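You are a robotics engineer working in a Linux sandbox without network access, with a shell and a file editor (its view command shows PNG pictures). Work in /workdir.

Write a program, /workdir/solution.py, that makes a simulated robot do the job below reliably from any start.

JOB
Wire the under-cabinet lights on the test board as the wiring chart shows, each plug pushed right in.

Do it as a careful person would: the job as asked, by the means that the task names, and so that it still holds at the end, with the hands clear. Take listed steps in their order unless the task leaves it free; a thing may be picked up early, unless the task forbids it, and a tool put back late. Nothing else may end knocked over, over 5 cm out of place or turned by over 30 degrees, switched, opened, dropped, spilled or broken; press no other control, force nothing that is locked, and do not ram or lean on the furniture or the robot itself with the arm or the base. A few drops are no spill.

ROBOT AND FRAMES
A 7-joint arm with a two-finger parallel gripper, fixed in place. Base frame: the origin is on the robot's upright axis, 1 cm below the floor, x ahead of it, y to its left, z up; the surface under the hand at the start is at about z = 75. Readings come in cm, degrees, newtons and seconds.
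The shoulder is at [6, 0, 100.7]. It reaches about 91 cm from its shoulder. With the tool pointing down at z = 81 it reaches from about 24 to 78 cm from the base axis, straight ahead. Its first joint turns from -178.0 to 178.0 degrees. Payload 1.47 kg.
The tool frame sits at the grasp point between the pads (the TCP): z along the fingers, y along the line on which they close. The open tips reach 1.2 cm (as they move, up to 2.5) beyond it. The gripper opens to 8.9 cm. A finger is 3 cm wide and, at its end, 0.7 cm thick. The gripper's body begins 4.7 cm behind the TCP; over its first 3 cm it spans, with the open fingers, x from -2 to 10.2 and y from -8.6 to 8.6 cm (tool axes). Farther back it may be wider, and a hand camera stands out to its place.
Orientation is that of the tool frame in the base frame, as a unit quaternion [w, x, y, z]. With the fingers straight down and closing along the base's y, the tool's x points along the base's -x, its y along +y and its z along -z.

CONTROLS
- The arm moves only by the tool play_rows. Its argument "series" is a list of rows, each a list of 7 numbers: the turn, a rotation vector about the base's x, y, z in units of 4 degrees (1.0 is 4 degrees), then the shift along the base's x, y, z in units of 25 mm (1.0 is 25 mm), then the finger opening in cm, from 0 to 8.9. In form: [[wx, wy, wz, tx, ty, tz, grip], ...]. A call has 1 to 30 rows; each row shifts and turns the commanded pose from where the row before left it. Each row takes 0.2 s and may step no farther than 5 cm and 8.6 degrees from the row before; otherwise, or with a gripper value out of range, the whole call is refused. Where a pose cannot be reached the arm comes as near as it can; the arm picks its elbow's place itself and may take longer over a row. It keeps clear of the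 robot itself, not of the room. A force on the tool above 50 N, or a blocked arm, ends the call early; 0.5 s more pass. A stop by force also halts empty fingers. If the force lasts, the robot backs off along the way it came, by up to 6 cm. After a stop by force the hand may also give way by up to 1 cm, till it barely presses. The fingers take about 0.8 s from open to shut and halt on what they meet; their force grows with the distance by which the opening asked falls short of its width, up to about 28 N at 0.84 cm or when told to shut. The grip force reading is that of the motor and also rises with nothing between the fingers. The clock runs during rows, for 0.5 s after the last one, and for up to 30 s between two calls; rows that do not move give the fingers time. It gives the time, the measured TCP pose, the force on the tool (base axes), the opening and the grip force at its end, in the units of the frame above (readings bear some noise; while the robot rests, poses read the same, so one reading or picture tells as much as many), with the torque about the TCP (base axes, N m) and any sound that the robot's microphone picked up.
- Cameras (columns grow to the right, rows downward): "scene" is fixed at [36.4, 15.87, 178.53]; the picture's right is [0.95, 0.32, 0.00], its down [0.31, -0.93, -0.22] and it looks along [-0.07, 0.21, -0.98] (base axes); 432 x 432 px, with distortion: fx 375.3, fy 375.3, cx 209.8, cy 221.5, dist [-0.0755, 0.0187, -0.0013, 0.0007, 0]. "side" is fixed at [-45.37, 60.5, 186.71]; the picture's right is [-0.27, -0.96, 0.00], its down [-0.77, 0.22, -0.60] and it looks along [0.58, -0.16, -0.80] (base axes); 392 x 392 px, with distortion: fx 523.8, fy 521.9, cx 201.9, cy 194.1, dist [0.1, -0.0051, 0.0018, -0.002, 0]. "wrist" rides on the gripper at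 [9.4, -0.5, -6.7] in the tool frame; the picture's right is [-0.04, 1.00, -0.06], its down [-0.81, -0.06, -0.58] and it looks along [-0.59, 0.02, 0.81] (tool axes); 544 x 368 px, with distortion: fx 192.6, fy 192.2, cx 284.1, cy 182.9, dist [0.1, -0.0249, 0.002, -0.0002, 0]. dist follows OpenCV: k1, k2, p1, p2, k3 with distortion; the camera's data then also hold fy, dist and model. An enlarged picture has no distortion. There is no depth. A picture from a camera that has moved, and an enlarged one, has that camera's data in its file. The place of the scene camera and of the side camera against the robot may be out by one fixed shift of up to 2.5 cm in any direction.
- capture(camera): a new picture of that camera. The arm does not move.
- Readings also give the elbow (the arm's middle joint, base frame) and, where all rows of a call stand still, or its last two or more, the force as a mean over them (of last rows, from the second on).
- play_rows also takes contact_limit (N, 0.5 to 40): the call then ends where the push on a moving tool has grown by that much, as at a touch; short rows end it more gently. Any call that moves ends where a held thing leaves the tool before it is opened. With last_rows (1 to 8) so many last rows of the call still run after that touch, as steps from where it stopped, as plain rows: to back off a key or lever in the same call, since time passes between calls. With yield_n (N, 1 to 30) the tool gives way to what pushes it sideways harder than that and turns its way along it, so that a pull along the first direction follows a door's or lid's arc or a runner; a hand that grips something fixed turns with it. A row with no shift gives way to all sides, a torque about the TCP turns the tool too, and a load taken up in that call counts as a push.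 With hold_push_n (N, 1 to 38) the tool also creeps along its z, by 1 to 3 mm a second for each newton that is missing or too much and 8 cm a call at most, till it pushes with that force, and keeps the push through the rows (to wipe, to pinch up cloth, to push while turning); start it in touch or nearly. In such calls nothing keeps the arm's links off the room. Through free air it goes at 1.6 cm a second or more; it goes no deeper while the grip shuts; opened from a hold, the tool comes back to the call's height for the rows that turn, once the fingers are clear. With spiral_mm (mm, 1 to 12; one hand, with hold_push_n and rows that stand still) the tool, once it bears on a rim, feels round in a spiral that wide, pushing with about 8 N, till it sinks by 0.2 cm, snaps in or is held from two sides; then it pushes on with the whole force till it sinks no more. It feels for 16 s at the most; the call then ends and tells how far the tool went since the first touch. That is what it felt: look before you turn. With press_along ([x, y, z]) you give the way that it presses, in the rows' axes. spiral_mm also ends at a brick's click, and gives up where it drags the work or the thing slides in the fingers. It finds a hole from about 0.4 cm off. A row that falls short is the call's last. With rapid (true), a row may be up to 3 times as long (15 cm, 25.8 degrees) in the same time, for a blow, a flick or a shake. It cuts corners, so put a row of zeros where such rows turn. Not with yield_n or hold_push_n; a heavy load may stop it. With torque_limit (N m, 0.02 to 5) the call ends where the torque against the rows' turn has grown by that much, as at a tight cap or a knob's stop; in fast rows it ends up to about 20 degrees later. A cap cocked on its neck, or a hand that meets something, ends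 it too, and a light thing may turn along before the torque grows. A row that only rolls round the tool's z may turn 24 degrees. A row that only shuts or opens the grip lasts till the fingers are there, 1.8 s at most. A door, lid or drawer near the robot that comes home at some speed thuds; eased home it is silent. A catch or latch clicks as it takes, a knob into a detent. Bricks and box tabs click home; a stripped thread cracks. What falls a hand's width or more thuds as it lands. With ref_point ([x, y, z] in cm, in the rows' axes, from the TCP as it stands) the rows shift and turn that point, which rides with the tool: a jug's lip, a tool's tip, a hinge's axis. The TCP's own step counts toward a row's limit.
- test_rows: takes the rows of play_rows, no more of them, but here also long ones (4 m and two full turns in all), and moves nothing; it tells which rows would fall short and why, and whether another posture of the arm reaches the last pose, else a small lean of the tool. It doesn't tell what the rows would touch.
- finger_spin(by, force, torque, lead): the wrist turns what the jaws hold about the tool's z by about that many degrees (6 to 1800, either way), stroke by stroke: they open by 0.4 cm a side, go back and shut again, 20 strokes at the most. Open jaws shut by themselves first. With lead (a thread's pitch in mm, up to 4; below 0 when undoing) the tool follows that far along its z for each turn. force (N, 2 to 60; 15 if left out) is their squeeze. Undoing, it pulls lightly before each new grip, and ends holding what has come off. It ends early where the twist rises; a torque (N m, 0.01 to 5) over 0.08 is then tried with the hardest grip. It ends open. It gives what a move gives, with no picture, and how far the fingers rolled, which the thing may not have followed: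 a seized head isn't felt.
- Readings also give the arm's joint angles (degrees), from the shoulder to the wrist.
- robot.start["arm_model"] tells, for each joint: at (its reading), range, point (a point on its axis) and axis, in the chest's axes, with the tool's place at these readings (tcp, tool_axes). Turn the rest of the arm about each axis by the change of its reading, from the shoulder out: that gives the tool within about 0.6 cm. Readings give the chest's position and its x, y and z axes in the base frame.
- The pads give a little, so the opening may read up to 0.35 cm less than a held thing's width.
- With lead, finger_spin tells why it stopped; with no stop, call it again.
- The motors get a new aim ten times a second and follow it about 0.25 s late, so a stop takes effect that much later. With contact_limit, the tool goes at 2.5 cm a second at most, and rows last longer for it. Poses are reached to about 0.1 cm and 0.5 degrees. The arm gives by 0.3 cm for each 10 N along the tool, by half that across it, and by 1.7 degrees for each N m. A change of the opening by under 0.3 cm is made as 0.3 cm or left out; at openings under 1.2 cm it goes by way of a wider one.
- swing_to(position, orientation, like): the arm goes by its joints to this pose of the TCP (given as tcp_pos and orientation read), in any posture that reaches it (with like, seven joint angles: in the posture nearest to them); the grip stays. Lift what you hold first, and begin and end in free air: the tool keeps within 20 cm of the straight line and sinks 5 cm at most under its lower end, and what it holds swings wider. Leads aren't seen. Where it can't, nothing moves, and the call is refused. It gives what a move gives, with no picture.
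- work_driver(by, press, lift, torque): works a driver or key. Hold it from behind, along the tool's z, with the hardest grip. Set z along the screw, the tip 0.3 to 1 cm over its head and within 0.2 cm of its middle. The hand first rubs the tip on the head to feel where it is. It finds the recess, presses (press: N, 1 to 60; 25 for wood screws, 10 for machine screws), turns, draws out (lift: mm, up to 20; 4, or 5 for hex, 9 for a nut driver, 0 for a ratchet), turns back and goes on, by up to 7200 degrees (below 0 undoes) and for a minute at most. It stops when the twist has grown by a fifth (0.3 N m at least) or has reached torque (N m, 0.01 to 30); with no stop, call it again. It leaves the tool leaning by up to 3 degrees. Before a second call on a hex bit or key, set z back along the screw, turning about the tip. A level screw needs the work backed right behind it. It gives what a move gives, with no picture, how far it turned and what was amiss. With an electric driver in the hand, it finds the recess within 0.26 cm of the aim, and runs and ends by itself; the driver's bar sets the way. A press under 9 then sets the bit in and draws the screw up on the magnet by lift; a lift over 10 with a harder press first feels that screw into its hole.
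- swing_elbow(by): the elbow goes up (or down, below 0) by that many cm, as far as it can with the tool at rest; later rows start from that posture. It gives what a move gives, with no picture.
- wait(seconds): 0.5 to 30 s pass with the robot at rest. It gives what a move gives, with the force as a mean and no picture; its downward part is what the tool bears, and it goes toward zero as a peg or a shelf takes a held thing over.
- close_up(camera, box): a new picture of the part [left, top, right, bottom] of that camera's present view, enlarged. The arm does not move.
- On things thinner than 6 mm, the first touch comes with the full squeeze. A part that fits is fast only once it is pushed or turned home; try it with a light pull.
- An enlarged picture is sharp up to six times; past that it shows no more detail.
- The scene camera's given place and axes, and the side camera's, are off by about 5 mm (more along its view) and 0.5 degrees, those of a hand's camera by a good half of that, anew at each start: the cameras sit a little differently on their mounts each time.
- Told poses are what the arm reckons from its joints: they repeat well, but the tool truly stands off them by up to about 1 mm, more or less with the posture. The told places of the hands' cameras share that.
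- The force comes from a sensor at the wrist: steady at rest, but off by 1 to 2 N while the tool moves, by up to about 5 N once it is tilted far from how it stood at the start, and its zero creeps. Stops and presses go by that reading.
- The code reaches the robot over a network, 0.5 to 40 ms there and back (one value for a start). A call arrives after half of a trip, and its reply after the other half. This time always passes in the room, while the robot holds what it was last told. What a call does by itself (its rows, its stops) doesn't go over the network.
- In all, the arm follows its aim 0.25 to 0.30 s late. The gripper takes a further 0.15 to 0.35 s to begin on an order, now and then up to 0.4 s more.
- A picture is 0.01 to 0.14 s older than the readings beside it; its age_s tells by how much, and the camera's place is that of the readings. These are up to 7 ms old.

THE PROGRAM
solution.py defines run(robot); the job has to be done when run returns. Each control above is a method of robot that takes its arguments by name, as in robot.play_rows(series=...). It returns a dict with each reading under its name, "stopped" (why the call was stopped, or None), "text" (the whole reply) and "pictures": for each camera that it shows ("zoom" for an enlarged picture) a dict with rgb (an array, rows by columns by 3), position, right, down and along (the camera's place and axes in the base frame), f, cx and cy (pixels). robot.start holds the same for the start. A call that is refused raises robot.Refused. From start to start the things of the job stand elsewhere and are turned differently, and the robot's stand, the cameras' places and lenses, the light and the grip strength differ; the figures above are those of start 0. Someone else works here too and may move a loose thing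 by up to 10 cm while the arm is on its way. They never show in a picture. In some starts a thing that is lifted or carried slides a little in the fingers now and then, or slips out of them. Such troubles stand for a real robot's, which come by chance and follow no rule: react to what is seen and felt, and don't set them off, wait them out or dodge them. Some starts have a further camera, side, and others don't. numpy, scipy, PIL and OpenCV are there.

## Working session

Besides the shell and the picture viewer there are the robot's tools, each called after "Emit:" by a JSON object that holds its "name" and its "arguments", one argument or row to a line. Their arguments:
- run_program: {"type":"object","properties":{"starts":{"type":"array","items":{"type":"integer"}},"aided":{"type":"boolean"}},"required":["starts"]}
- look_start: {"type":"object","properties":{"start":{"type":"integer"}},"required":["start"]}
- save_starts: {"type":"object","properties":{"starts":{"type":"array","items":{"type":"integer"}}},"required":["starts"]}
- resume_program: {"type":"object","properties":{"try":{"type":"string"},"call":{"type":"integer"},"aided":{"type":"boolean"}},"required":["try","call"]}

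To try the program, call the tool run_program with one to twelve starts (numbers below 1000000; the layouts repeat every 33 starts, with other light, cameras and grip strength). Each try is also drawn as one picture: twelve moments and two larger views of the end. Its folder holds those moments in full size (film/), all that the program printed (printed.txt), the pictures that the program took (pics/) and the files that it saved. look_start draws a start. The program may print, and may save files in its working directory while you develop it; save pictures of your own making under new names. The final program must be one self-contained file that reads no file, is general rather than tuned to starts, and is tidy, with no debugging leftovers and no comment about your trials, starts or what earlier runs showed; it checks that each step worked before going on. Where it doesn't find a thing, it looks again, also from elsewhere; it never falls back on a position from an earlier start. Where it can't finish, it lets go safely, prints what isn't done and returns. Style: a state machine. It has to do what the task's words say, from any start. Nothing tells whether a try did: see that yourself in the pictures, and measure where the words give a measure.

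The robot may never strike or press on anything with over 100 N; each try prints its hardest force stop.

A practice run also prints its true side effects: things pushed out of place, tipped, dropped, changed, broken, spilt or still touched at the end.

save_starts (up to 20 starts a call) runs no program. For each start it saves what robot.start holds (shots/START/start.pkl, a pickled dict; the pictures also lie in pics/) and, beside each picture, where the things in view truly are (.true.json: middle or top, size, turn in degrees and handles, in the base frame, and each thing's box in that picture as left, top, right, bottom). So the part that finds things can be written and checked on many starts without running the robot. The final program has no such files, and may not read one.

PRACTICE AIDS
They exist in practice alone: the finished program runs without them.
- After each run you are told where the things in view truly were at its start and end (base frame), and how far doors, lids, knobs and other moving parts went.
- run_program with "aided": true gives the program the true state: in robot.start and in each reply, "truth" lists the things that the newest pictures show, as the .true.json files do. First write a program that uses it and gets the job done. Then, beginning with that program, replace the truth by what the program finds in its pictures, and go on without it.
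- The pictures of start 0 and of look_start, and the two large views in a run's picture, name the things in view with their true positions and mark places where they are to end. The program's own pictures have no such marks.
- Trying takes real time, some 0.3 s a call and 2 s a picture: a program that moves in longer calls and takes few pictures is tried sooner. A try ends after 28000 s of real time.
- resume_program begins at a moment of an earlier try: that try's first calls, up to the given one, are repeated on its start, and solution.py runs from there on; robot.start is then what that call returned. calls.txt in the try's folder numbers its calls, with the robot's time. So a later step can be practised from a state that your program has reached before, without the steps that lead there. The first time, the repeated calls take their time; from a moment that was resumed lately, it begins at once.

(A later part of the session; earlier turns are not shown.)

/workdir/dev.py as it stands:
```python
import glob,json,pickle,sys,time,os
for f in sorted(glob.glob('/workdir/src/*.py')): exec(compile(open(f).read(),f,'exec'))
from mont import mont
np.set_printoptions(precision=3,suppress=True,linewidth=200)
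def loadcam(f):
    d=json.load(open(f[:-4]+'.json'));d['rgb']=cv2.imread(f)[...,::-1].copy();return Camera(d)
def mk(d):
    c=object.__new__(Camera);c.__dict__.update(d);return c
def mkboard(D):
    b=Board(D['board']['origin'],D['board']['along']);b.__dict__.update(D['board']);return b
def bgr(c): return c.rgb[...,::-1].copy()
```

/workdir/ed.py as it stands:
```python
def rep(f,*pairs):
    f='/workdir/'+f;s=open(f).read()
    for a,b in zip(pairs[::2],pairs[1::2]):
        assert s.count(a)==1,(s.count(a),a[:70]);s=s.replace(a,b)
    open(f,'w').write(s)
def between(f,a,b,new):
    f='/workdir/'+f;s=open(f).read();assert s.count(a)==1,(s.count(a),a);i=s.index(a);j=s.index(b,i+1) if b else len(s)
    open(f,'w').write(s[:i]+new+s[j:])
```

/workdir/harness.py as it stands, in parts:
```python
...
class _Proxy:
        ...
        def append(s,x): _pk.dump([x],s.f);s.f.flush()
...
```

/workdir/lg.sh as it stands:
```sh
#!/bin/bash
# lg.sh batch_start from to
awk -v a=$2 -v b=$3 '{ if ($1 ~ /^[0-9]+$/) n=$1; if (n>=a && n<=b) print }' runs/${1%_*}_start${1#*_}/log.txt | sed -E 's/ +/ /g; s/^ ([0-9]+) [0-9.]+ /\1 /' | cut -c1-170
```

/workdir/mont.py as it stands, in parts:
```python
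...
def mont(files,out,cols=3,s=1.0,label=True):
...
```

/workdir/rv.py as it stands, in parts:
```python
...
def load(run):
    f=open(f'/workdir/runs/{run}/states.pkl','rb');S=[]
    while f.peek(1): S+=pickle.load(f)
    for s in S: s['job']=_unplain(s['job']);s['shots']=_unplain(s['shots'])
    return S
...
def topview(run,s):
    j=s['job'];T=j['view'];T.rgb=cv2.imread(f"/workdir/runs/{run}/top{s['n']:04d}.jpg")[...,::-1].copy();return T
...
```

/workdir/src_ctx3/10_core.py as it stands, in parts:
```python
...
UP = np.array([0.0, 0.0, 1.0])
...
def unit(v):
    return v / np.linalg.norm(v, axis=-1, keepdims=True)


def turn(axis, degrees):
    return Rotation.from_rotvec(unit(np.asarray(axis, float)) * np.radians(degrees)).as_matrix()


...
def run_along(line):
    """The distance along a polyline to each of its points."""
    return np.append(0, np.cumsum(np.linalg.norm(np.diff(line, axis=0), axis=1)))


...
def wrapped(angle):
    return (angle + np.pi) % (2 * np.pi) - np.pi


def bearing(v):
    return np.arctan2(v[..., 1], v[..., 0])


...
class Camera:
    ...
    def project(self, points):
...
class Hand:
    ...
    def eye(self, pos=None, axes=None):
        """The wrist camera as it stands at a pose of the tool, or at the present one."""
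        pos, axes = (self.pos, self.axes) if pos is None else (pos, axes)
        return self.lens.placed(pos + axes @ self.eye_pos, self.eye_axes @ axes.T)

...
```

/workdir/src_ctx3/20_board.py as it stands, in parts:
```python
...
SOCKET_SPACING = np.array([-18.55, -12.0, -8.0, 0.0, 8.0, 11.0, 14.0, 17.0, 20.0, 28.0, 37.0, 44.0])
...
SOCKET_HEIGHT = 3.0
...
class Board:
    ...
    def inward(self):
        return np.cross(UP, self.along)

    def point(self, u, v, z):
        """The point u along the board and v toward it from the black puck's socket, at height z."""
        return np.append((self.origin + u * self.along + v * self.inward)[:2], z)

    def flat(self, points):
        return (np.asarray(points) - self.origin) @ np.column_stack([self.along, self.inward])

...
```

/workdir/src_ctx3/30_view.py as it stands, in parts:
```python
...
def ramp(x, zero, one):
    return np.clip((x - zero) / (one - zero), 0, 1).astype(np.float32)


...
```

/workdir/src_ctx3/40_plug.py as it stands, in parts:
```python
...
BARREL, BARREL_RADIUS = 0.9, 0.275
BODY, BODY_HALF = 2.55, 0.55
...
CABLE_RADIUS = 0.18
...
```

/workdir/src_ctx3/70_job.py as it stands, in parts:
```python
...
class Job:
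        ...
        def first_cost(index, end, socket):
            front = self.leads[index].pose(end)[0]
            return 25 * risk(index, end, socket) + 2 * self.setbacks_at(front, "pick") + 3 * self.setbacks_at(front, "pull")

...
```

```bash
cd /workdir && cat > src/60_plan.py <<'EOF'
# ---------------------------------------------------------------------------------------------- choosing the next move

NODES = 46
PLUG_NODES = 5
CABLE_STIFFNESS = 1100.0
BLOCKED = 4.0


class Lead:
    """A lead as a chain of points about 1 cm apart from tip to tip, with the socket, if any, of each end."""

    def __init__(self, colour, line, sockets):
        self.colour, self.line, self.sockets = colour, line, tuple(sockets)
        self.loose_ends = [end for end in (0, 1) if sockets[end] is None]
        from_end = np.minimum(np.arange(NODES), np.arange(NODES)[::-1])
        self.radii = np.interp(from_end, [0, 1, 3, 5], [BARREL_RADIUS, BODY_HALF, BODY_HALF, CABLE_RADIUS])
        tops, self.on_top = np.interp(from_end, [0, 1, 3, 5, 9], [0.85, 1.1, 1.1, 0.7, 0.4]), np.zeros(NODES, bool)
        for end in {0, 1} - set(self.loose_ends):
            tops[self.nodes(end)] += (SOCKET_HEIGHT - BODY_HALF) * ramp(np.arange(NODES), 14, 5)
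            self.on_top[self.nodes(end)[:28]] = True
        beads = np.repeat(np.column_stack([line, self.radii, tops]), 2, axis=0)
        self.beads = (beads[:-1] + beads[1:]) / 2

    @staticmethod
    def nodes(end):
        return np.arange(NODES)[::1 - 2 * end]

    def pose(self, end, node=1):
        """The point that many nodes behind a tip, and the way that the lead points there."""
        line = self.line[self.nodes(end)][max(node, 0):]
        heading = unit(line[0] - line[3])
        return line[0] - min(node, 0) * heading, heading

    def dragged(self, held, goal, release):
        """The line of the lead, a springy rod with friction, after the nodes `held` have been taken straight to `goal`."""
        def normals(points):
            return unit(points[2:] - points[:-2]) @ [[0, 1], [-1, 0]]

        line, spacing, rigid = self.line, run_along(self.line)[-1] / (NODES - 1), self.radii > 0.3
        fixed = [node for end in (0, 1) if end not in self.loose_ends for node in self.nodes(end)[:PLUG_NODES]]
        first, second = (np.diff(np.eye(NODES), n, axis=0) for n in (1, 2))
        bending = second.T * np.where(rigid[1:-1], 100, 1) * CABLE_STIFFNESS
        set_curve = 0.9 * (second @ line * normals(line)).sum(1, keepdims=True) * ~rigid[1:-1, None]
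        start, end = line[held].mean(0), goal.mean(0)
        spin = np.degrees(wrapped(bearing(goal[0] - goal[-1]) - bearing(line[held[0]] - line[held[-1]])))
        speed, steps = np.full(NODES, 0.1), 6 + int(min(np.linalg.norm(end - start), 10))
        for step in range(1, steps + (7 if release else 3)):
            drag, wish, share = np.where(rigid, 6.0, 1.0) / (speed + 0.02), np.zeros((NODES, 2)), min(step / steps, 1)
            drag[fixed] = 1e8
            if step <= steps + 2:
                drag[held] = 1e8
                wish[held] = start + share * (end - start) + (self.line[held] - start) @ turn(UP, share * spin)[:2, :2].T - line[held]
            sides = first @ line
            pull = (first[:, :, None] * unit(sides)[:, None]).reshape(NODES - 1, -1)
            shift = np.linalg.solve(np.kron(np.diag(drag) + bending @ second, np.eye(2)) + 3e4 * pull.T @ pull,
                                    (drag[:, None] * wish + bending @ (set_curve * normals(line) - second @ line)).ravel()
                                    + 3e4 * pull.T @ (spacing - np.linalg.norm(sides, axis=1))).reshape(-1, 2)
            line, speed = line + shift, np.linalg.norm(shift, axis=1) + (step == steps + 2)
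        return line

    def plugged(self, end, socket, board):
        """The lead as it will lie once this end has been carried to a socket."""
        behind = run_along(self.line)[-1] / (NODES - 1) * np.arange(PLUG_NODES) - BARREL
        goal = board.sockets[socket] - np.outer(behind, board.inward)
        return Lead(self.colour, self.dragged(self.nodes(end)[:PLUG_NODES], goal[:, :2], release=False),
                    [socket if e == end else self.sockets[e] for e in (0, 1)])


def hindrances(leads, index, end, node=1):
    """How much each lead is in the way of fingers that take one of them from that many nodes behind a tip."""
    front, heading = leads[index].pose(end, node)
    beads = np.array([lead.beads for lead in leads])
    x, y = (beads[..., :2] - front) @ heading, (beads[..., :2] - front) @ [-heading[1], heading[0]]
    radii, tops = beads[..., 2], beads[..., 3]

    def within(rear, fore, half_width):
        gap = np.hypot(np.maximum(np.maximum(rear - x, x - fore), 0), np.maximum(abs(y) - half_width, 0)) - radii
        return np.interp(gap, [0, 0.05, 0.6, 2.0], [1, 0.35, 0.12, 0])

    under_finger = np.where(radii > 0.25, 6, np.interp(tops, [0.4, 1.0, 1.6], [2.0, 3.0, 6]))
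    costs = np.max([within(-3.2, -0.3, 1.4 + 0.2 * tops) * under_finger, within(-3.2, 0, 0.7) * 6,
                    within(0, 1.0, 0.4) * np.where(tops > 1.0, 6, 2), within(-5, -3, 0.4) * 2.5], axis=0)
    own = Lead.nodes(end)[max(node - 6, 0):node + 11]
    costs[index, 2 * own.min():2 * own.max() + 1] = 0
    return costs.max(1)


def crossings(path, lines):
    """How often a path crosses each side of each line, counted with the sense of the crossing."""
    def left(a, b, point):
        return ((b - a) * ((point - a) @ [[0, -1], [1, 0]])).sum(-1) > 0

    a, b, c, d = path[:-1, None, None], path[1:, None, None], lines[:, :-1], lines[:, 1:]
    return ((left(a, b, c) != left(a, b, d)) * (1 * left(c, d, a) - left(c, d, b))).sum(0)


def hookings(leads, index, end, link, board):
    """How badly a lead gets wound round each of the others if one end is carried to the first socket of a link."""
    lines, line = np.array([lead.line for lead in leads]), leads[index].line[Lead.nodes(end)]
    under = (crossings(line[2:33:3], lines) * [lead.on_top[1:] for lead in leads]).sum(1)
    over = crossings(np.array([line[2], (board.sockets[link[0]] - 2 * board.inward)[:2]]), lines).sum(1)
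    low, high = sorted(SOCKET_SPACING[list(link)])
    detours = [min([max(low - SOCKET_SPACING[s], SOCKET_SPACING[s] - high, 0) for s in lead.sockets if s is not None], default=0)
               for lead in leads]
    return (under * over > 0) * (np.arange(len(leads)) != index) * (2.5 + np.minimum(0.6 * np.array(detours), 4))


def plan_moves(leads, board, open_links, first_cost):
    """The best order found in which to plug in the loose ends, as (lead, end, socket)."""
    links = [link for colour in open_links for link in open_links[colour]]
    shapes, owners, moves = list(leads), list(range(len(leads))), []
    taken = {socket for lead in leads for socket in lead.sockets}
    for before, lead in enumerate(shapes):
        for end, link in itertools.product(lead.loose_ends, open_links[lead.colour]):
            for socket, partner in (link, link[::-1]):
                if socket not in taken and (partner not in taken if len(lead.loose_ends) == 2 else partner in lead.sockets):
                    moves.append((before, len(shapes), end, socket, partner))
                    shapes.append(lead.plugged(end, socket, board))
                    owners.append(owners[before])
    if not moves:
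        return []
    owners, moves = np.array(owners), np.array(moves)
    halfway = np.array([len(shape.loose_ends) == 1 for shape in shapes])
    troubles = np.zeros((len(shapes), 2, len(shapes)))
    for index, end in {(before, end) for before, _, end, _, _ in moves}:
        depth = (board.origin[:2] - shapes[index].pose(end)[0]) @ board.inward[:2]
        troubles[index, end] = hindrances(shapes, index, end) * (1 + 0.6 * ramp(depth, 12, 5))
    prices = np.zeros((len(shapes), len(moves)))
    for price, (before, after, end, socket, partner) in zip(prices.T, moves):
        own, line = owners == owners[before], shapes[after].line
        price += troubles[before, end] + hookings(shapes, before, end, (socket, partner), board) + 0.3 * halfway * ~own
        price[before] += 0.003 * np.sum((shapes[before].pose(end)[0] - board.sockets[socket, :2]) ** 2)
        price[before] += 2 * crossings(line[:20], line[None, 26:]).any()
        price[(own | [bool({socket, partner} & set(shape.sockets)) for shape in shapes]) & (np.arange(len(shapes)) != before)] = np.inf
    burdens = troubles.sum(1)
    states, costs, orders = np.arange(len(leads))[None], np.zeros(1), np.zeros((1, 0), int)
    extra = [first_cost(before, end, socket) if before < len(leads) else 0 for before, _, end, socket, _ in moves]
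    while True:
        totals, extra = costs[:, None] + prices[states].sum(1) + extra, 0
        parent, move = np.nonzero(np.isfinite(totals))
        if not len(move):
            return [(int(owners[before]), int(end), int(socket)) for before, _, end, socket, _ in moves[orders[costs.argmin()]]]
        states, costs = states[parent], totals[parent, move]
        states[np.arange(len(move)), owners[moves[move, 0]]] = moves[move, 1]
        ranking = np.argsort(costs + 0.6 * burdens[states[:, :, None], states[:, None]].sum((1, 2)))
        keep = ranking[np.sort(np.unique(states[ranking], axis=0, return_index=True)[1])][:2000]
        states, costs, orders = states[keep], costs[keep], np.column_stack([orders[parent[keep]], move[keep]])


EOF
sed -i '/^    links = \[link for colour in open_links/d' src/60_plan.py
cat > t20.py <<'EOF'
from rv import *
import re
def relead(leads): return [Lead(l.colour,l.line,l.sockets) for l in leads]
def logrows(run):
    R={}
    for l in open(f'/workdir/runs/{run}/log.txt'):
        m=re.match(r'\s+(\d+) [\d.]+ \[([^\]]*)\] F \[([^\]]*)\] g (\S+) (\S+)(.*)',l)
        if m: R[int(m[1])]=(np.array(m[2].split(),float),np.array(m[3].split(),float),float(m[4]),m[6])
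    return R
PART={a:b for l in [(0,1),(2,4),(5,9),(6,3),(7,10),(8,11)] for a,b in (l,l[::-1])}
if __name__=='__main__':
  for run in sys.argv[1:]:
    S=load(run);R=logrows(run);out=[]
    for i,s in enumerate(S[:-5]):
        if s['state']=='INSPECT' and S[i+1]['state']=='PICK_UP':
            j=s['job'];L=relead(j['leads']);so=j['socket']
            if len(L)<6: continue
            h=hindrances(L,*j['move']);k=hookings(L,*j['move'],(so,PART[so]),j['board'])
            n=[x for x in range(i,i+6) if S[x]['state'] in('SURVEY',)]
            if not n: continue
            n=n[0];seq=''.join(x['state'][0] for x in S[i:n])
            carry=[np.linalg.norm(R[c][1]-R[S[i+1]['n']+2][1]) for c in range(S[i+2]['n']+1,S[i+3]['n']+1) if c in R] if 'C' in seq else [0]
            snag=any('stopped' in R[c][3] for c in range(S[n]['n']-1,S[n+1]['n']) if c in R)
            if h.max()>1.9 or k.max()>0 or max(carry)>1.5 or snag or seq[:4]!='IPCI': out.append(f"{s['n']}:{so} h{h.max():.1f}/{h.sum():.1f} k{k.sum():.1f} F{max(carry):.1f} {seq}{' SNAG' if snag else ''}")
            if snag: break
    print(run,*out,sep='\n   ')
EOF
python3 t20.py 014_start4 014_start10 015_start1{1,2,3,4,5,6,7}
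```

```text
014_start4
014_start10
015_start11
015_start12
   476:6 h6.0/6.2 k0.0 F0.2 IPCI
   577:11 h0.0/0.0 k0.0 F0.0 IP
   603:11 h0.0/0.0 k0.0 F0.0 IP
015_start13
   483:3 h2.5/2.5 k0.0 F0.4 IPCI
015_start14
   332:6 h6.0/8.0 k0.0 F4.7 IPCI SNAG
015_start15
   574:11 h6.0/6.6 k0.0 F0.6 IPCI
   619:3 h6.0/18.0 k2.5 F0.0 IP
015_start16
   420:1 h2.0/2.0 k0.0 F0.4 IPCI
   675:10 h6.0/6.0 k0.0 F0.2 IPCI
   875:6 h6.0/6.3 k10.4 F0.0 IP
   1066:6 h6.0/8.8 k10.4 F2.3 IPCL
   1104:6 h2.5/5.3 k10.4 F2.7 IPCL
   1145:6 h2.5/5.3 k10.4 F3.5 IPCL
   1185:6 h2.5/5.4 k10.4 F3.1 IPCL
   1225:6 h2.5/5.3 k10.4 F3.8 IPCL
   1263:6 h2.5/5.3 k10.4 F3.1 IPCL
   1305:6 h2.5/3.9 k10.4 F3.8 IPCL
   1346:6 h0.5/1.1 k10.4 F4.3 IPCL
015_start17
   473:0 h2.0/2.0 k0.0 F0.9 IPCI
   723:10 h6.0/7.2 k0.0 F2.8 IPCL SNAG
```

```bash
cd /workdir && cat > t21.py <<'EOF'
from t20 import *
ims=[]
for run in sys.argv[1:]:
    S=load(run);s=[s for s in S if s['state'] in('INSPECT','PULL_FREE')][0];j=s['job'];L=relead(j['leads']);b=j['board']
    t=time.time();M=plan_moves(L,b,j['links'],lambda *a:0);t=time.time()-t
    out=''
    im=np.full((400,1000,3),200,np.uint8)
    for k,l in enumerate(L): cv2.polylines(im,[np.int32((b.flat(np.c_[l.line,0*l.line[:,0]])*[1,-1]+[40,3])*10)],False,COLS[k],1)
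    for i,e,so in M:
        h=hindrances(L,i,e).sum();k=hookings(L,i,e,(so,PART[so]),b).sum()
        out+=f' {"abcdef"[i]}{so}'+(f'(h{h:.1f})' if h>0.7 else '')+(f'(k{k:.1f})' if k else '');L[i]=L[i].plugged(e,so,b)
    for k,l in enumerate(L): cv2.polylines(im,[np.int32((b.flat(np.c_[l.line,0*l.line[:,0]])*[1,-1]+[40,3])*10)],False,COLS[k],3)
    ims.append(im);print(run,round(t,1),out)
mont(ims,'v/a.png',3,0.6)
EOF
python3 t21.py 014_start4 014_start10 015_start1{1,2,3,4,5,6,7}
```

```text
014_start4 4.0  c10 e9 c7 e5 d3 d6 b1 b0 f11 f8 a4 a2
014_start10 3.8  d5 d9 f7 f10 e6 b4 b2 e3 a1 a0 c8(h0.8) c11
015_start11 3.3  c5 c9 f6 f3 a2 a4 b1 b0 d10 d7(h0.9) e8 e11
015_start12 3.2  f10 f7 d6 d3 b4 b2 c5(h1.5) c9 a0 a1(h0.7) e11 e8
015_start13 3.7  d8 d11 c9 c5 f3 f6 e7 e10 b4 b2 a1 a0
015_start14 3.5  c7 c10 d9 d5 e6 e3 a4 a2 f8 f11 b1 b0
015_start15 3.1  e5(h1.9) c3 c6 d7 e9 d10 f8(h2.5) f11 a4 a2 b1 b0
015_start16 3.3  c8 c11 d9(h1.4) d5 e3 e6 a2 a4 b0 b1 f7(h6.3) f10
015_start17 3.2  c11 c8(h6.0) d9 d5 e6 e3 a4 a2 b1(h6.0) b0 f7 f10
```

View /workdir/v/a.png

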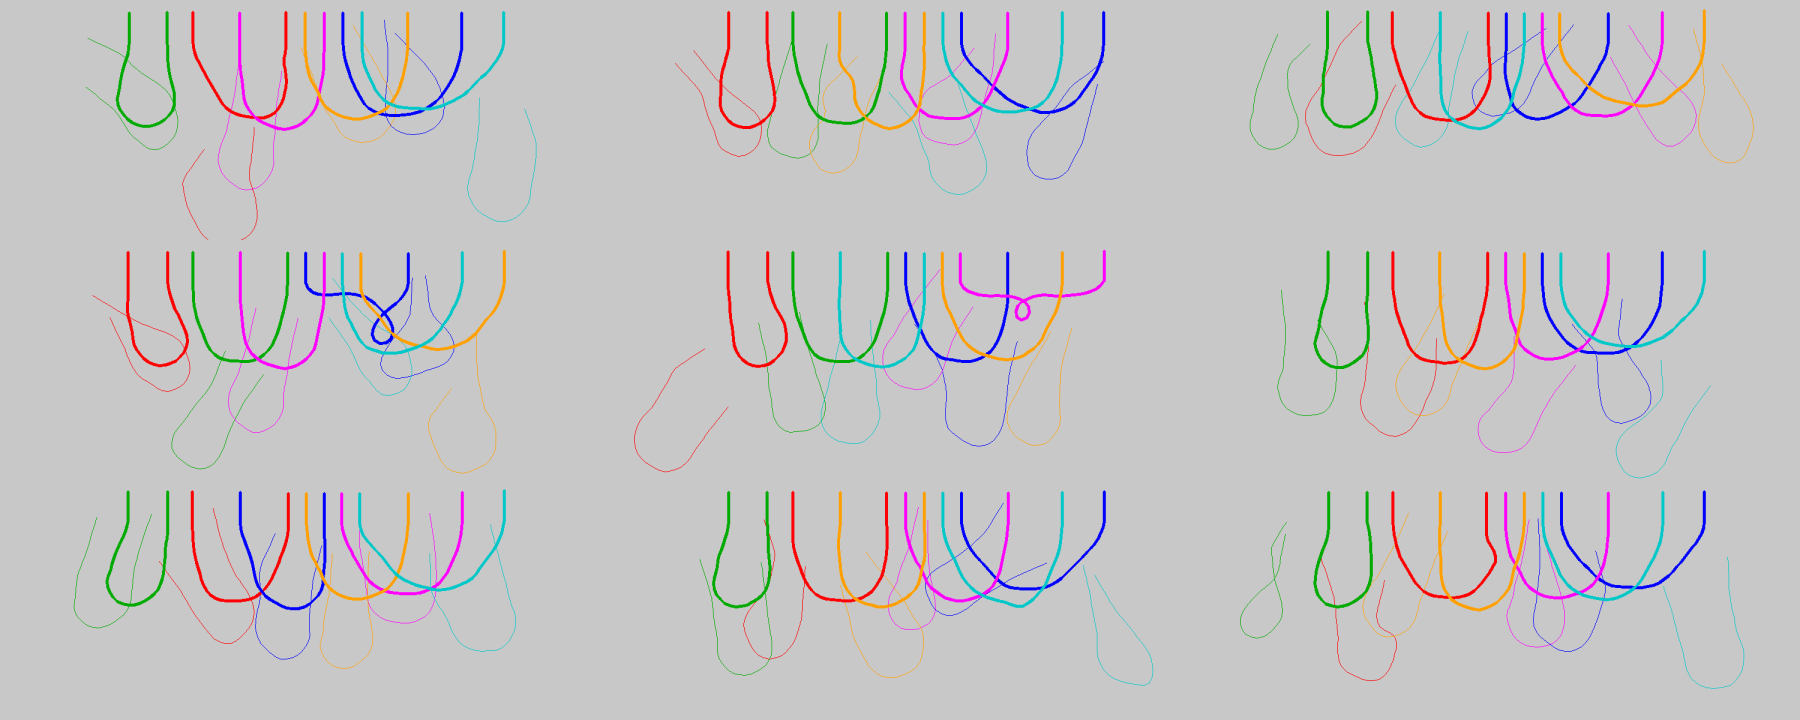

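```bash
cd /workdir && python3 - <<'EOF'
from ed import *
rep('src/60_plan.py',
"""        own, line = owners == owners[before], shapes[after].line
""","""        own = owners == owners[before]
""",
"""        price[before] += 2 * crossings(line[:20], line[None, 26:]).any()
""","""        price[before] += 5 * shapes[after].looped()
""",
"""    def dragged(self, held, goal, release):""","""    def looped(self):
        \"\"\"Whether the lead, plugged in at both ends, makes a loop rather than a plain U.\"\"\"
        turning = wrapped(np.diff(bearing(np.diff(self.line, axis=0)))).sum()
        return not self.loose_ends and abs(turning - np.pi * np.sign(self.sockets[1] - self.sockets[0])) > np.pi

    def dragged(self, held, goal, release):""")
EOF
cat > t22.py <<'EOF'
from t20 import *
ims=[];E=[]
for run in sys.argv[1:]:
    S=load(run);R=logrows(run)
    for i,s in enumerate(S[:-4]):
        if s['state']=='PULL_FREE':
            j=s['job'];L=relead(j['leads']);b=j['board']
            n=[x for x in range(i+1,len(S)) if S[x]['state']=='CHOOSE']
            if not n or n[0]+1>=len(S): continue
            n=n[0];K=relead(S[n+1]['job']['leads'])
            rows=[R[c] for c in range(s['n']+1,S[i+1]['n']+1) if c in R and R[c][2]<1.2]
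            if not rows or len(L)<6 or len(K)<6 or min(B.pairings[0][0] for B in j['bundles'].values())>5 or max(B.pairings[0][0] for B in j['bundles'].values())>12: continue
            p0,p1=(b.point(*r[0][:2],0)[:2] for r in (rows[0],rows[-1]))
            d=[np.linalg.norm((l.line[1:]+l.line[:-1])/2-p0,axis=1) for l in L];li=np.argmin([x.min() for x in d]);k=d[li].argmin();held=np.clip(np.arange(k-1,k+3),0,45)
            lead=L[li];P=[lead.dragged(held,lead.line[held]+p1-p0,r) for r in (False,True)]
            obs=min([l.line[::q] for l in K if l.colour==lead.colour for q in (1,-1)],key=lambda x:np.linalg.norm(x-P[1]))
            e=2 if k<23 else 43
            E.append([np.linalg.norm(p[e]-obs[e]) for p in P])
            print(run,s['n'],min(k,44-k),np.round(rows[-1][0][:2]-rows[0][0][:2],1),'g',rows[0][2],'F',np.round(np.linalg.norm(rows[-2][1][:2]),1),'err',np.round(E[-1],1))
            T=topview(run,S[n]);im=bgr(T)
            for line,c in ((lead.line,(0,0,255)),(P[0],(255,0,0)),(P[1],(0,160,0))): cv2.polylines(im,[np.int32(T.project(np.c_[line,np.full(46,j['table_z']+0.3)]))],False,c,2)
            c=T.project(np.append(p0,j['table_z']));cv2.arrowedLine(im,tuple(np.int32(c)),tuple(np.int32(T.project(np.append(p1,j['table_z'])))),(0,0,0),2)
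            x=int(np.clip(c[0]-320,0,1300));im=im[:680,x:x+640].copy();cv2.putText(im,f"{run[-2:]} {s['n']}",(10,660),0,1.3,(0,0,255),3);ims.append(im)
print(np.mean(E,0),np.median(E,0));mont(ims[:24],'v/a.png',6,0.48)
EOF
python3 t22.py 014_start4 015_start1{2,4,5,6,7}
```

```text
014_start4 583 10 [ 3.8 -7.1] g 0.28 F 0.2 err [1.4 0.4]
015_start14 261 6 [-2.3 -1.8] g 0.35 F 0.6 err [0.4 0.2]
015_start15 546 15 [ 2.9 -3.8] g 0.28 F 3.9 err [2.8 2.2]
015_start15 645 10 [  1.9 -12.1] g 0.23 F 0.6 err [3.1 1.8]
015_start16 388 15 [-10.3  -6.2] g 0.28 F 1.7 err [5.4 5.8]
015_start16 514 6 [2.6 1.5] g 0.32 F 0.2 err [0.4 0.3]
015_start16 546 15 [0. 0.] g 0.0 F 0.2 err [0.9 0.8]
015_start16 636 6 [-0.1 -0.3] g 0.36 F 2.9 err [1.4 1.4]
015_start16 759 14 [0.4 0. ] g 0.2 F 3.9 err [0.3 0.3]
015_start16 801 6 [ 2.2 -1.1] g 0.24 F 2.6 err [1.3 1.5]
015_start16 910 7 [ 0.6 -0.7] g 0.36 F 3.2 err [2.3 2.2]
015_start16 950 8 [ 0.9 -0.4] g 0.28 F 3.0 err [0.5 0.5]
015_start16 991 14 [-1.6 -2. ] g 0.32 F 3.4 err [1. 1.]
015_start16 1033 3 [-3.8 -0.9] g 1.16 F 2.8 err [1.4 1.4]
015_start16 1433 15 [-4.2 -5.6] g 0.32 F 3.1 err [14.5 16.8]
015_start17 349 12 [ 8.9 -8.1] g 0.36 F 0.5 err [1.  0.8]
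015_start17 419 13 [-10.9  -5.4] g 0.29 F 0.7 err [10.  10.8]
015_start17 446 12 [-10.5  -5.7] g 0.31 F 1.1 err [2.7 4.8]
015_start17 529 15 [0. 0.] g 0.0 F 0.1 err [0. 0.]
015_start17 608 13 [-1.7 -8. ] g 0.31 F 2.9 err [14.5 15. ]
[3.272 3.402] [1.406 1.394]
```

View /workdir/v/a.png

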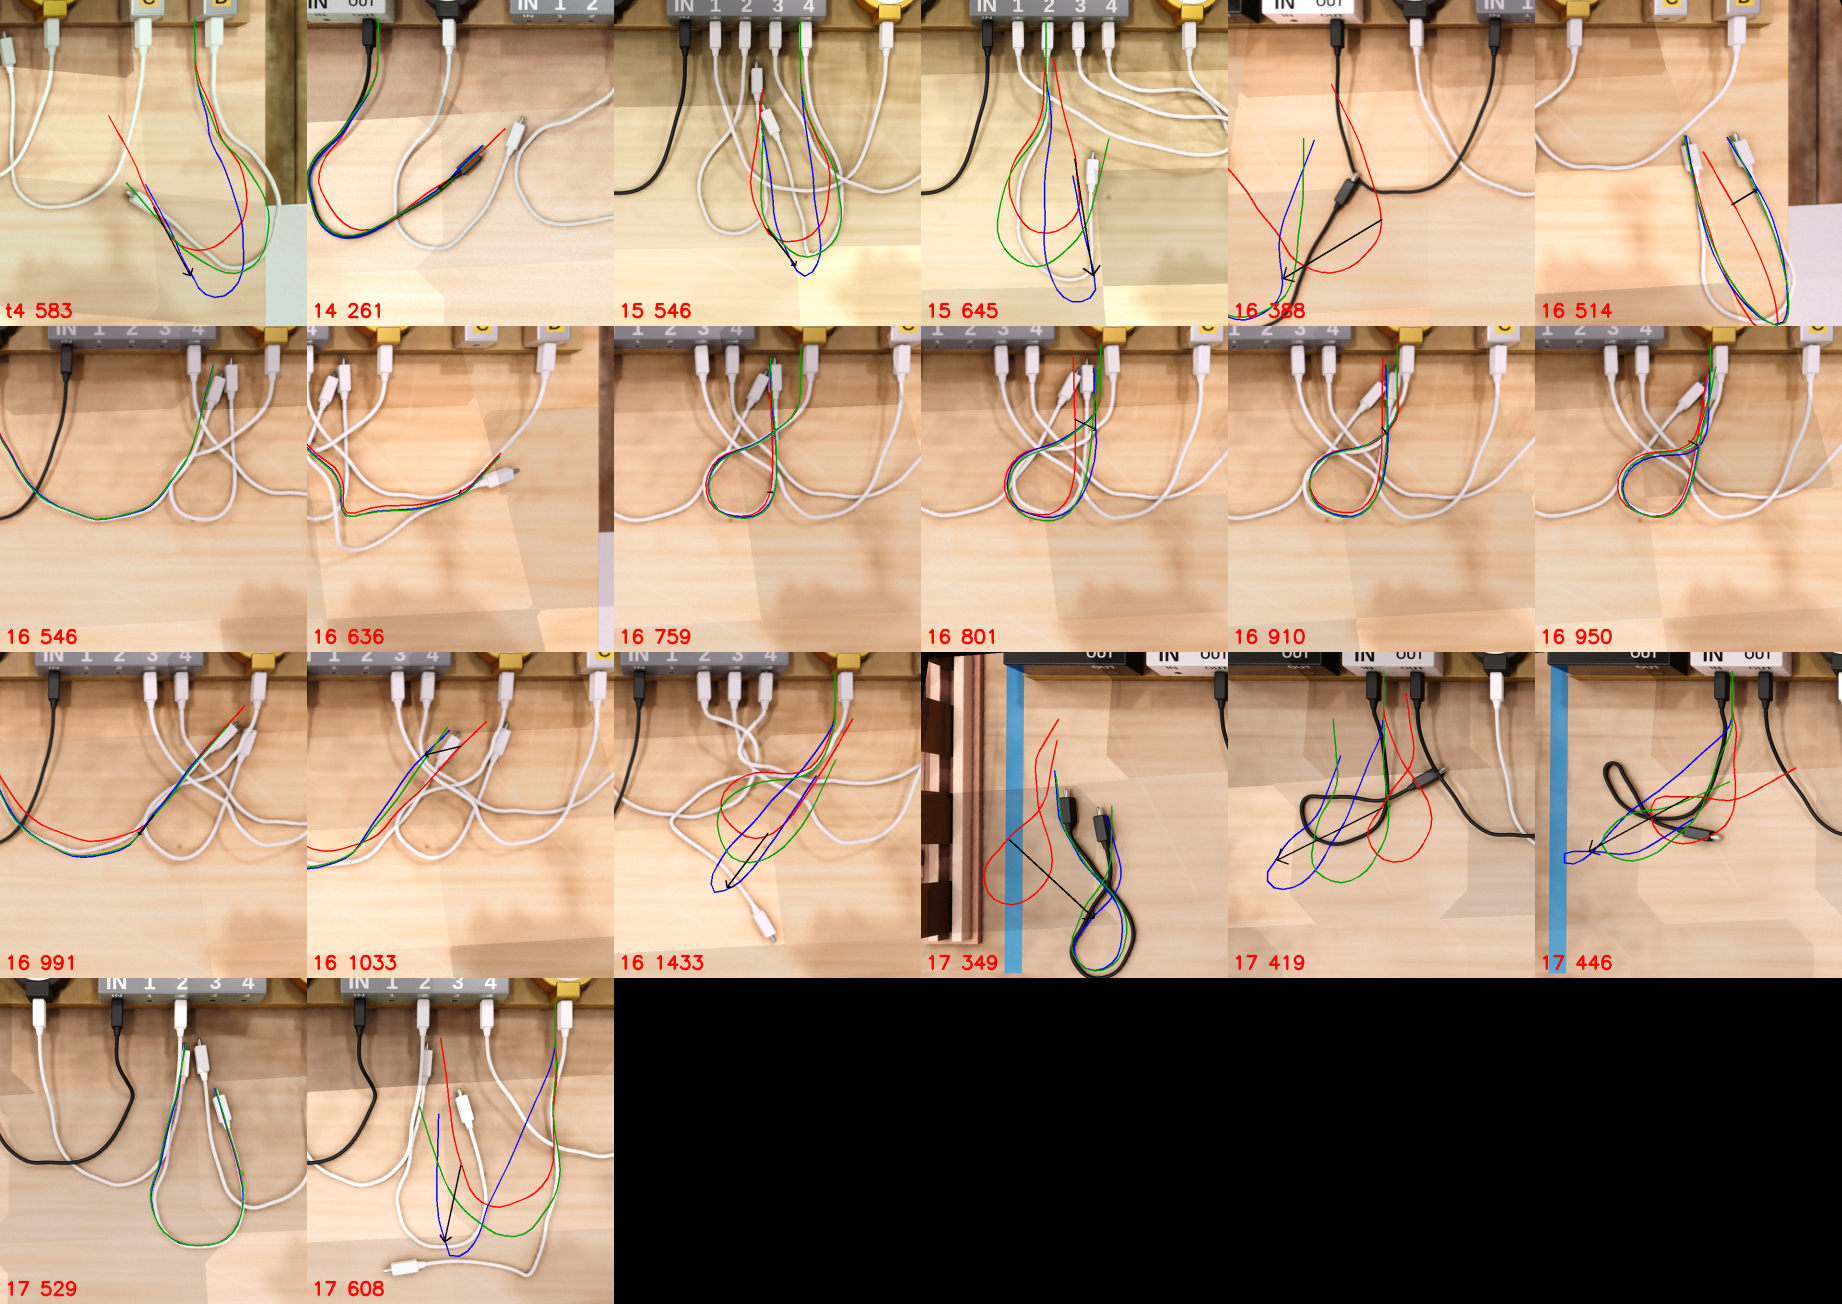

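```bash
cd /workdir && ./lg.sh 015_16 636 650 | cut -c1-110; ./lg.sh 015_16 759 776 | cut -c1-110;  ./lg.sh 015_16 546 560 | cut -c1-110; ./lg.sh 015_17 529 541 | cut -c1-110
```

```text
636 CHOOSE socket 7 t 608.5
 = (5, 1) [ 40.45 -10.98] hind 6.0 cpu 0.0
636 PULL_FREE socket 10 t 608.5
637 [ 37.12 -14.15 9.37] F [-0.2 0.4 -0.2] g 1.76 0.1
638 [ 37.16 -14.08 7.32] F [ 0. 0. -0.3] g 1.76 0.1
639 [ 37.15 -14.11 4.07] F [0.1 0.3 0.2] g 1.76 0.0
640 [ 37.15 -14.11 3.79] F [-0.2 0.1 0.2] g 1.76 0.1
641 [ 37.16 -14.07 3.11] F [-0.3 0. 1.6] g 1.76 0.1 stopped in row 8: the force on the tool changed by as much
642 [ 37.16 -14.07 3.12] F [-0.4 0.2 1.5] g 1.76 0.0
643 [ 37.14 -14.22 3.15] F [0.1 0.2 0.6] g 1.76 0.1
644 [ 37.2 -14.12 9.27] F [0.2 0.1 0. ] g 2.96 0.1
645 [ 37.19 -14.13 7.26] F [-0. 0.2 -0.3] g 2.96 0.2
646 [ 37.16 -14.09 4.11] F [-0.1 0.1 0.2] g 2.96 0.1
647 [ 37.15 -14.11 3.93] F [0.1 0.2 0. ] g 2.96 0.1
648 [ 37.1 -14.14 2.5 ] F [0.1 0.2 0.3] g 2.96 0.0
649 [ 37.13 -14.1 2.53] F [0.5 1.3 0.2] g 0.36 27.9
650 [ 37.14 -14.12 3.02] F [0. 0.6 0. ] g 0.36 28.3
759 CHOOSE socket 6 t 724.6
 = (4, 1) [24.91 -1.22] hind 6.0 cpu 0.0
759 PULL_FREE socket 5 t 724.6
760 [ 24.69 -14.22 9.31] F [-0. 0.5 0.4] g 1.88 0.1
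761 [ 24.83 -14.25 7.34] F [-0.1 0. 0.5] g 1.88 0.1
762 [ 24.8 -14.29 4. ] F [0.2 0.1 0.5] g 1.88 0.0
763 [ 24.79 -14.33 3.87] F [-0.1 0.2 0.7] g 1.88 0.0
764 [ 24.74 -14.27 2.96] F [ 0.3 -0. 2.2] g 1.88 0.0 stopped in row 9: the force on the tool changed by as muc
765 [ 24.74 -14.27 2.96] F [ 0.2 -0.1 2.1] g 1.88 0.2
766 [ 24.74 -14.31 3.01] F [-0.3 0.3 1.6] g 1.88 0.0
767 [ 24.76 -14.32 9.25] F [-0. 0.5 0. ] g 3.0 0.1
768 [ 24.71 -14.27 7.32] F [-0. 0.2 0.4] g 3.0 0.1
769 [ 24.74 -14.28 4.09] F [0.3 0.1 0.5] g 3.0 0.1
770 [ 24.72 -14.26 3.86] F [0. 0.1 0.4] g 3.0 0.0
771 [ 24.69 -14.2 2.84] F [0.2 0.1 1.6] g 2.96 0.0 stopped in row 9: the force on the tool changed by as much 
772 [ 24.69 -14.21 2.83] F [0.2 0. 1.8] g 2.96 0.1
773 [ 24.73 -14.3 2.88] F [-0.4 1.1 1.2] g 2.96 0.0
774 [ 24.69 -14.3 2.97] F [-1.7 2.2 1.6] g 0.2 27.6
775 [ 24.7 -14.32 3.42] F [-1.1 1.8 0.5] g 0.2 27.5
776 [ 25.13 -14.27 3.63] F [-2.1 3.3 0.9] g 0.2 27.8 stopped in row 4: the force on the tool changed by as muc
546 CHOOSE socket 7 t 515.7
 = (2, 1) [22.68 -2.03] hind 12.0 cpu 0.1
546 PULL_FREE socket 6 t 515.7
547 [ 16.84 -15.26 9.19] F [ 0.1 0.2 -0.5] g 1.92 0.1
548 [ 16.77 -15.22 7.37] F [ 0.1 -0.1 -0.4] g 1.92 0.0
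549 [ 16.79 -15.18 3.99] F [-0.1 0.1 -0.4] g 1.92 0.0
550 [ 16.67 -15.25 3.79] F [ 0.1 0.5 -0.4] g 1.92 0.1
551 [ 16.8 -15.14 2.81] F [ 0.2 -0.4 1.1] g 1.96 0.1 stopped in row 9: the force on the tool changed by as muc
552 [ 16.8 -15.14 2.82] F [ 0.1 -0.2 0.9] g 1.92 0.2
553 [ 16.8 -15.29 2.87] F [0.3 0.2 0.4] g 1.92 0.0
554 [ 16.8 -15.39 9.26] F [-0.2 0.2 -1. ] g 3.04 0.1
555 [ 16.76 -15.16 7.31] F [-0. 0.2 -0.2] g 3.04 0.1
556 [ 16.81 -15.27 4.05] F [-0.2 0.1 -0.5] g 3.04 0.1
557 [ 16.8 -15.25 3.86] F [ 0. 0.1 -0.3] g 3.04 0.1
558 [ 16.85 -15.2 2.82] F [ 0.1 -0.1 0.7] g 3.04 0.3 stopped in row 9: the force on the tool changed by as muc
559 [ 16.84 -15.21 2.82] F [0.2 0.1 0.7] g 3.04 0.3
560 [ 16.74 -15.28 2.84] F [0.2 0.2 0.2] g 3.04 0.1
529 CHOOSE socket 0 t 561.5
 = (5, 1) [14.68 -4.65] hind 6.0 cpu 0.1
529 PULL_FREE socket 10 t 561.5
530 [ 11.55 -18.47 9.32] F [-0.1 0.2 1. ] g 1.77 0.0
531 [ 11.52 -18.54 7.33] F [0.3 0.2 0.5] g 1.77 0.2
532 [ 11.55 -18.52 4.12] F [0.1 0.2 0.6] g 1.77 0.1
533 [ 11.54 -18.53 3.9 ] F [0.3 0.2 0.6] g 1.77 0.0
534 [ 11.48 -18.45 2.87] F [-0. -0.2 1.7] g 1.77 0.1 stopped in row 9: the force on the tool changed by as muc
535 [ 11.48 -18.45 2.87] F [-0.1 -0.1 1.8] g 1.77 0.0
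536 [ 11.58 -18.51 2.87] F [-0.1 0.2 0.8] g 1.77 0.1
537 [ 11.49 -18.56 9.3 ] F [-0.1 0.2 0.5] g 2.96 0.0
538 [ 11.56 -18.57 7.3 ] F [-0. 0.3 0.8] g 2.96 0.1
539 [ 11.6 -18.52 4.03] F [-0.1 -0. 0.6] g 2.96 0.1
540 [ 11.58 -18.53 3.93] F [-0.1 -0. 0.7] g 2.96 0.1
541 [ 11.56 -18.54 2.83] F [ 0.3 -0.1 1.7] g 2.96 0.1 stopped in row 9: the force on the tool changed by as mu
```

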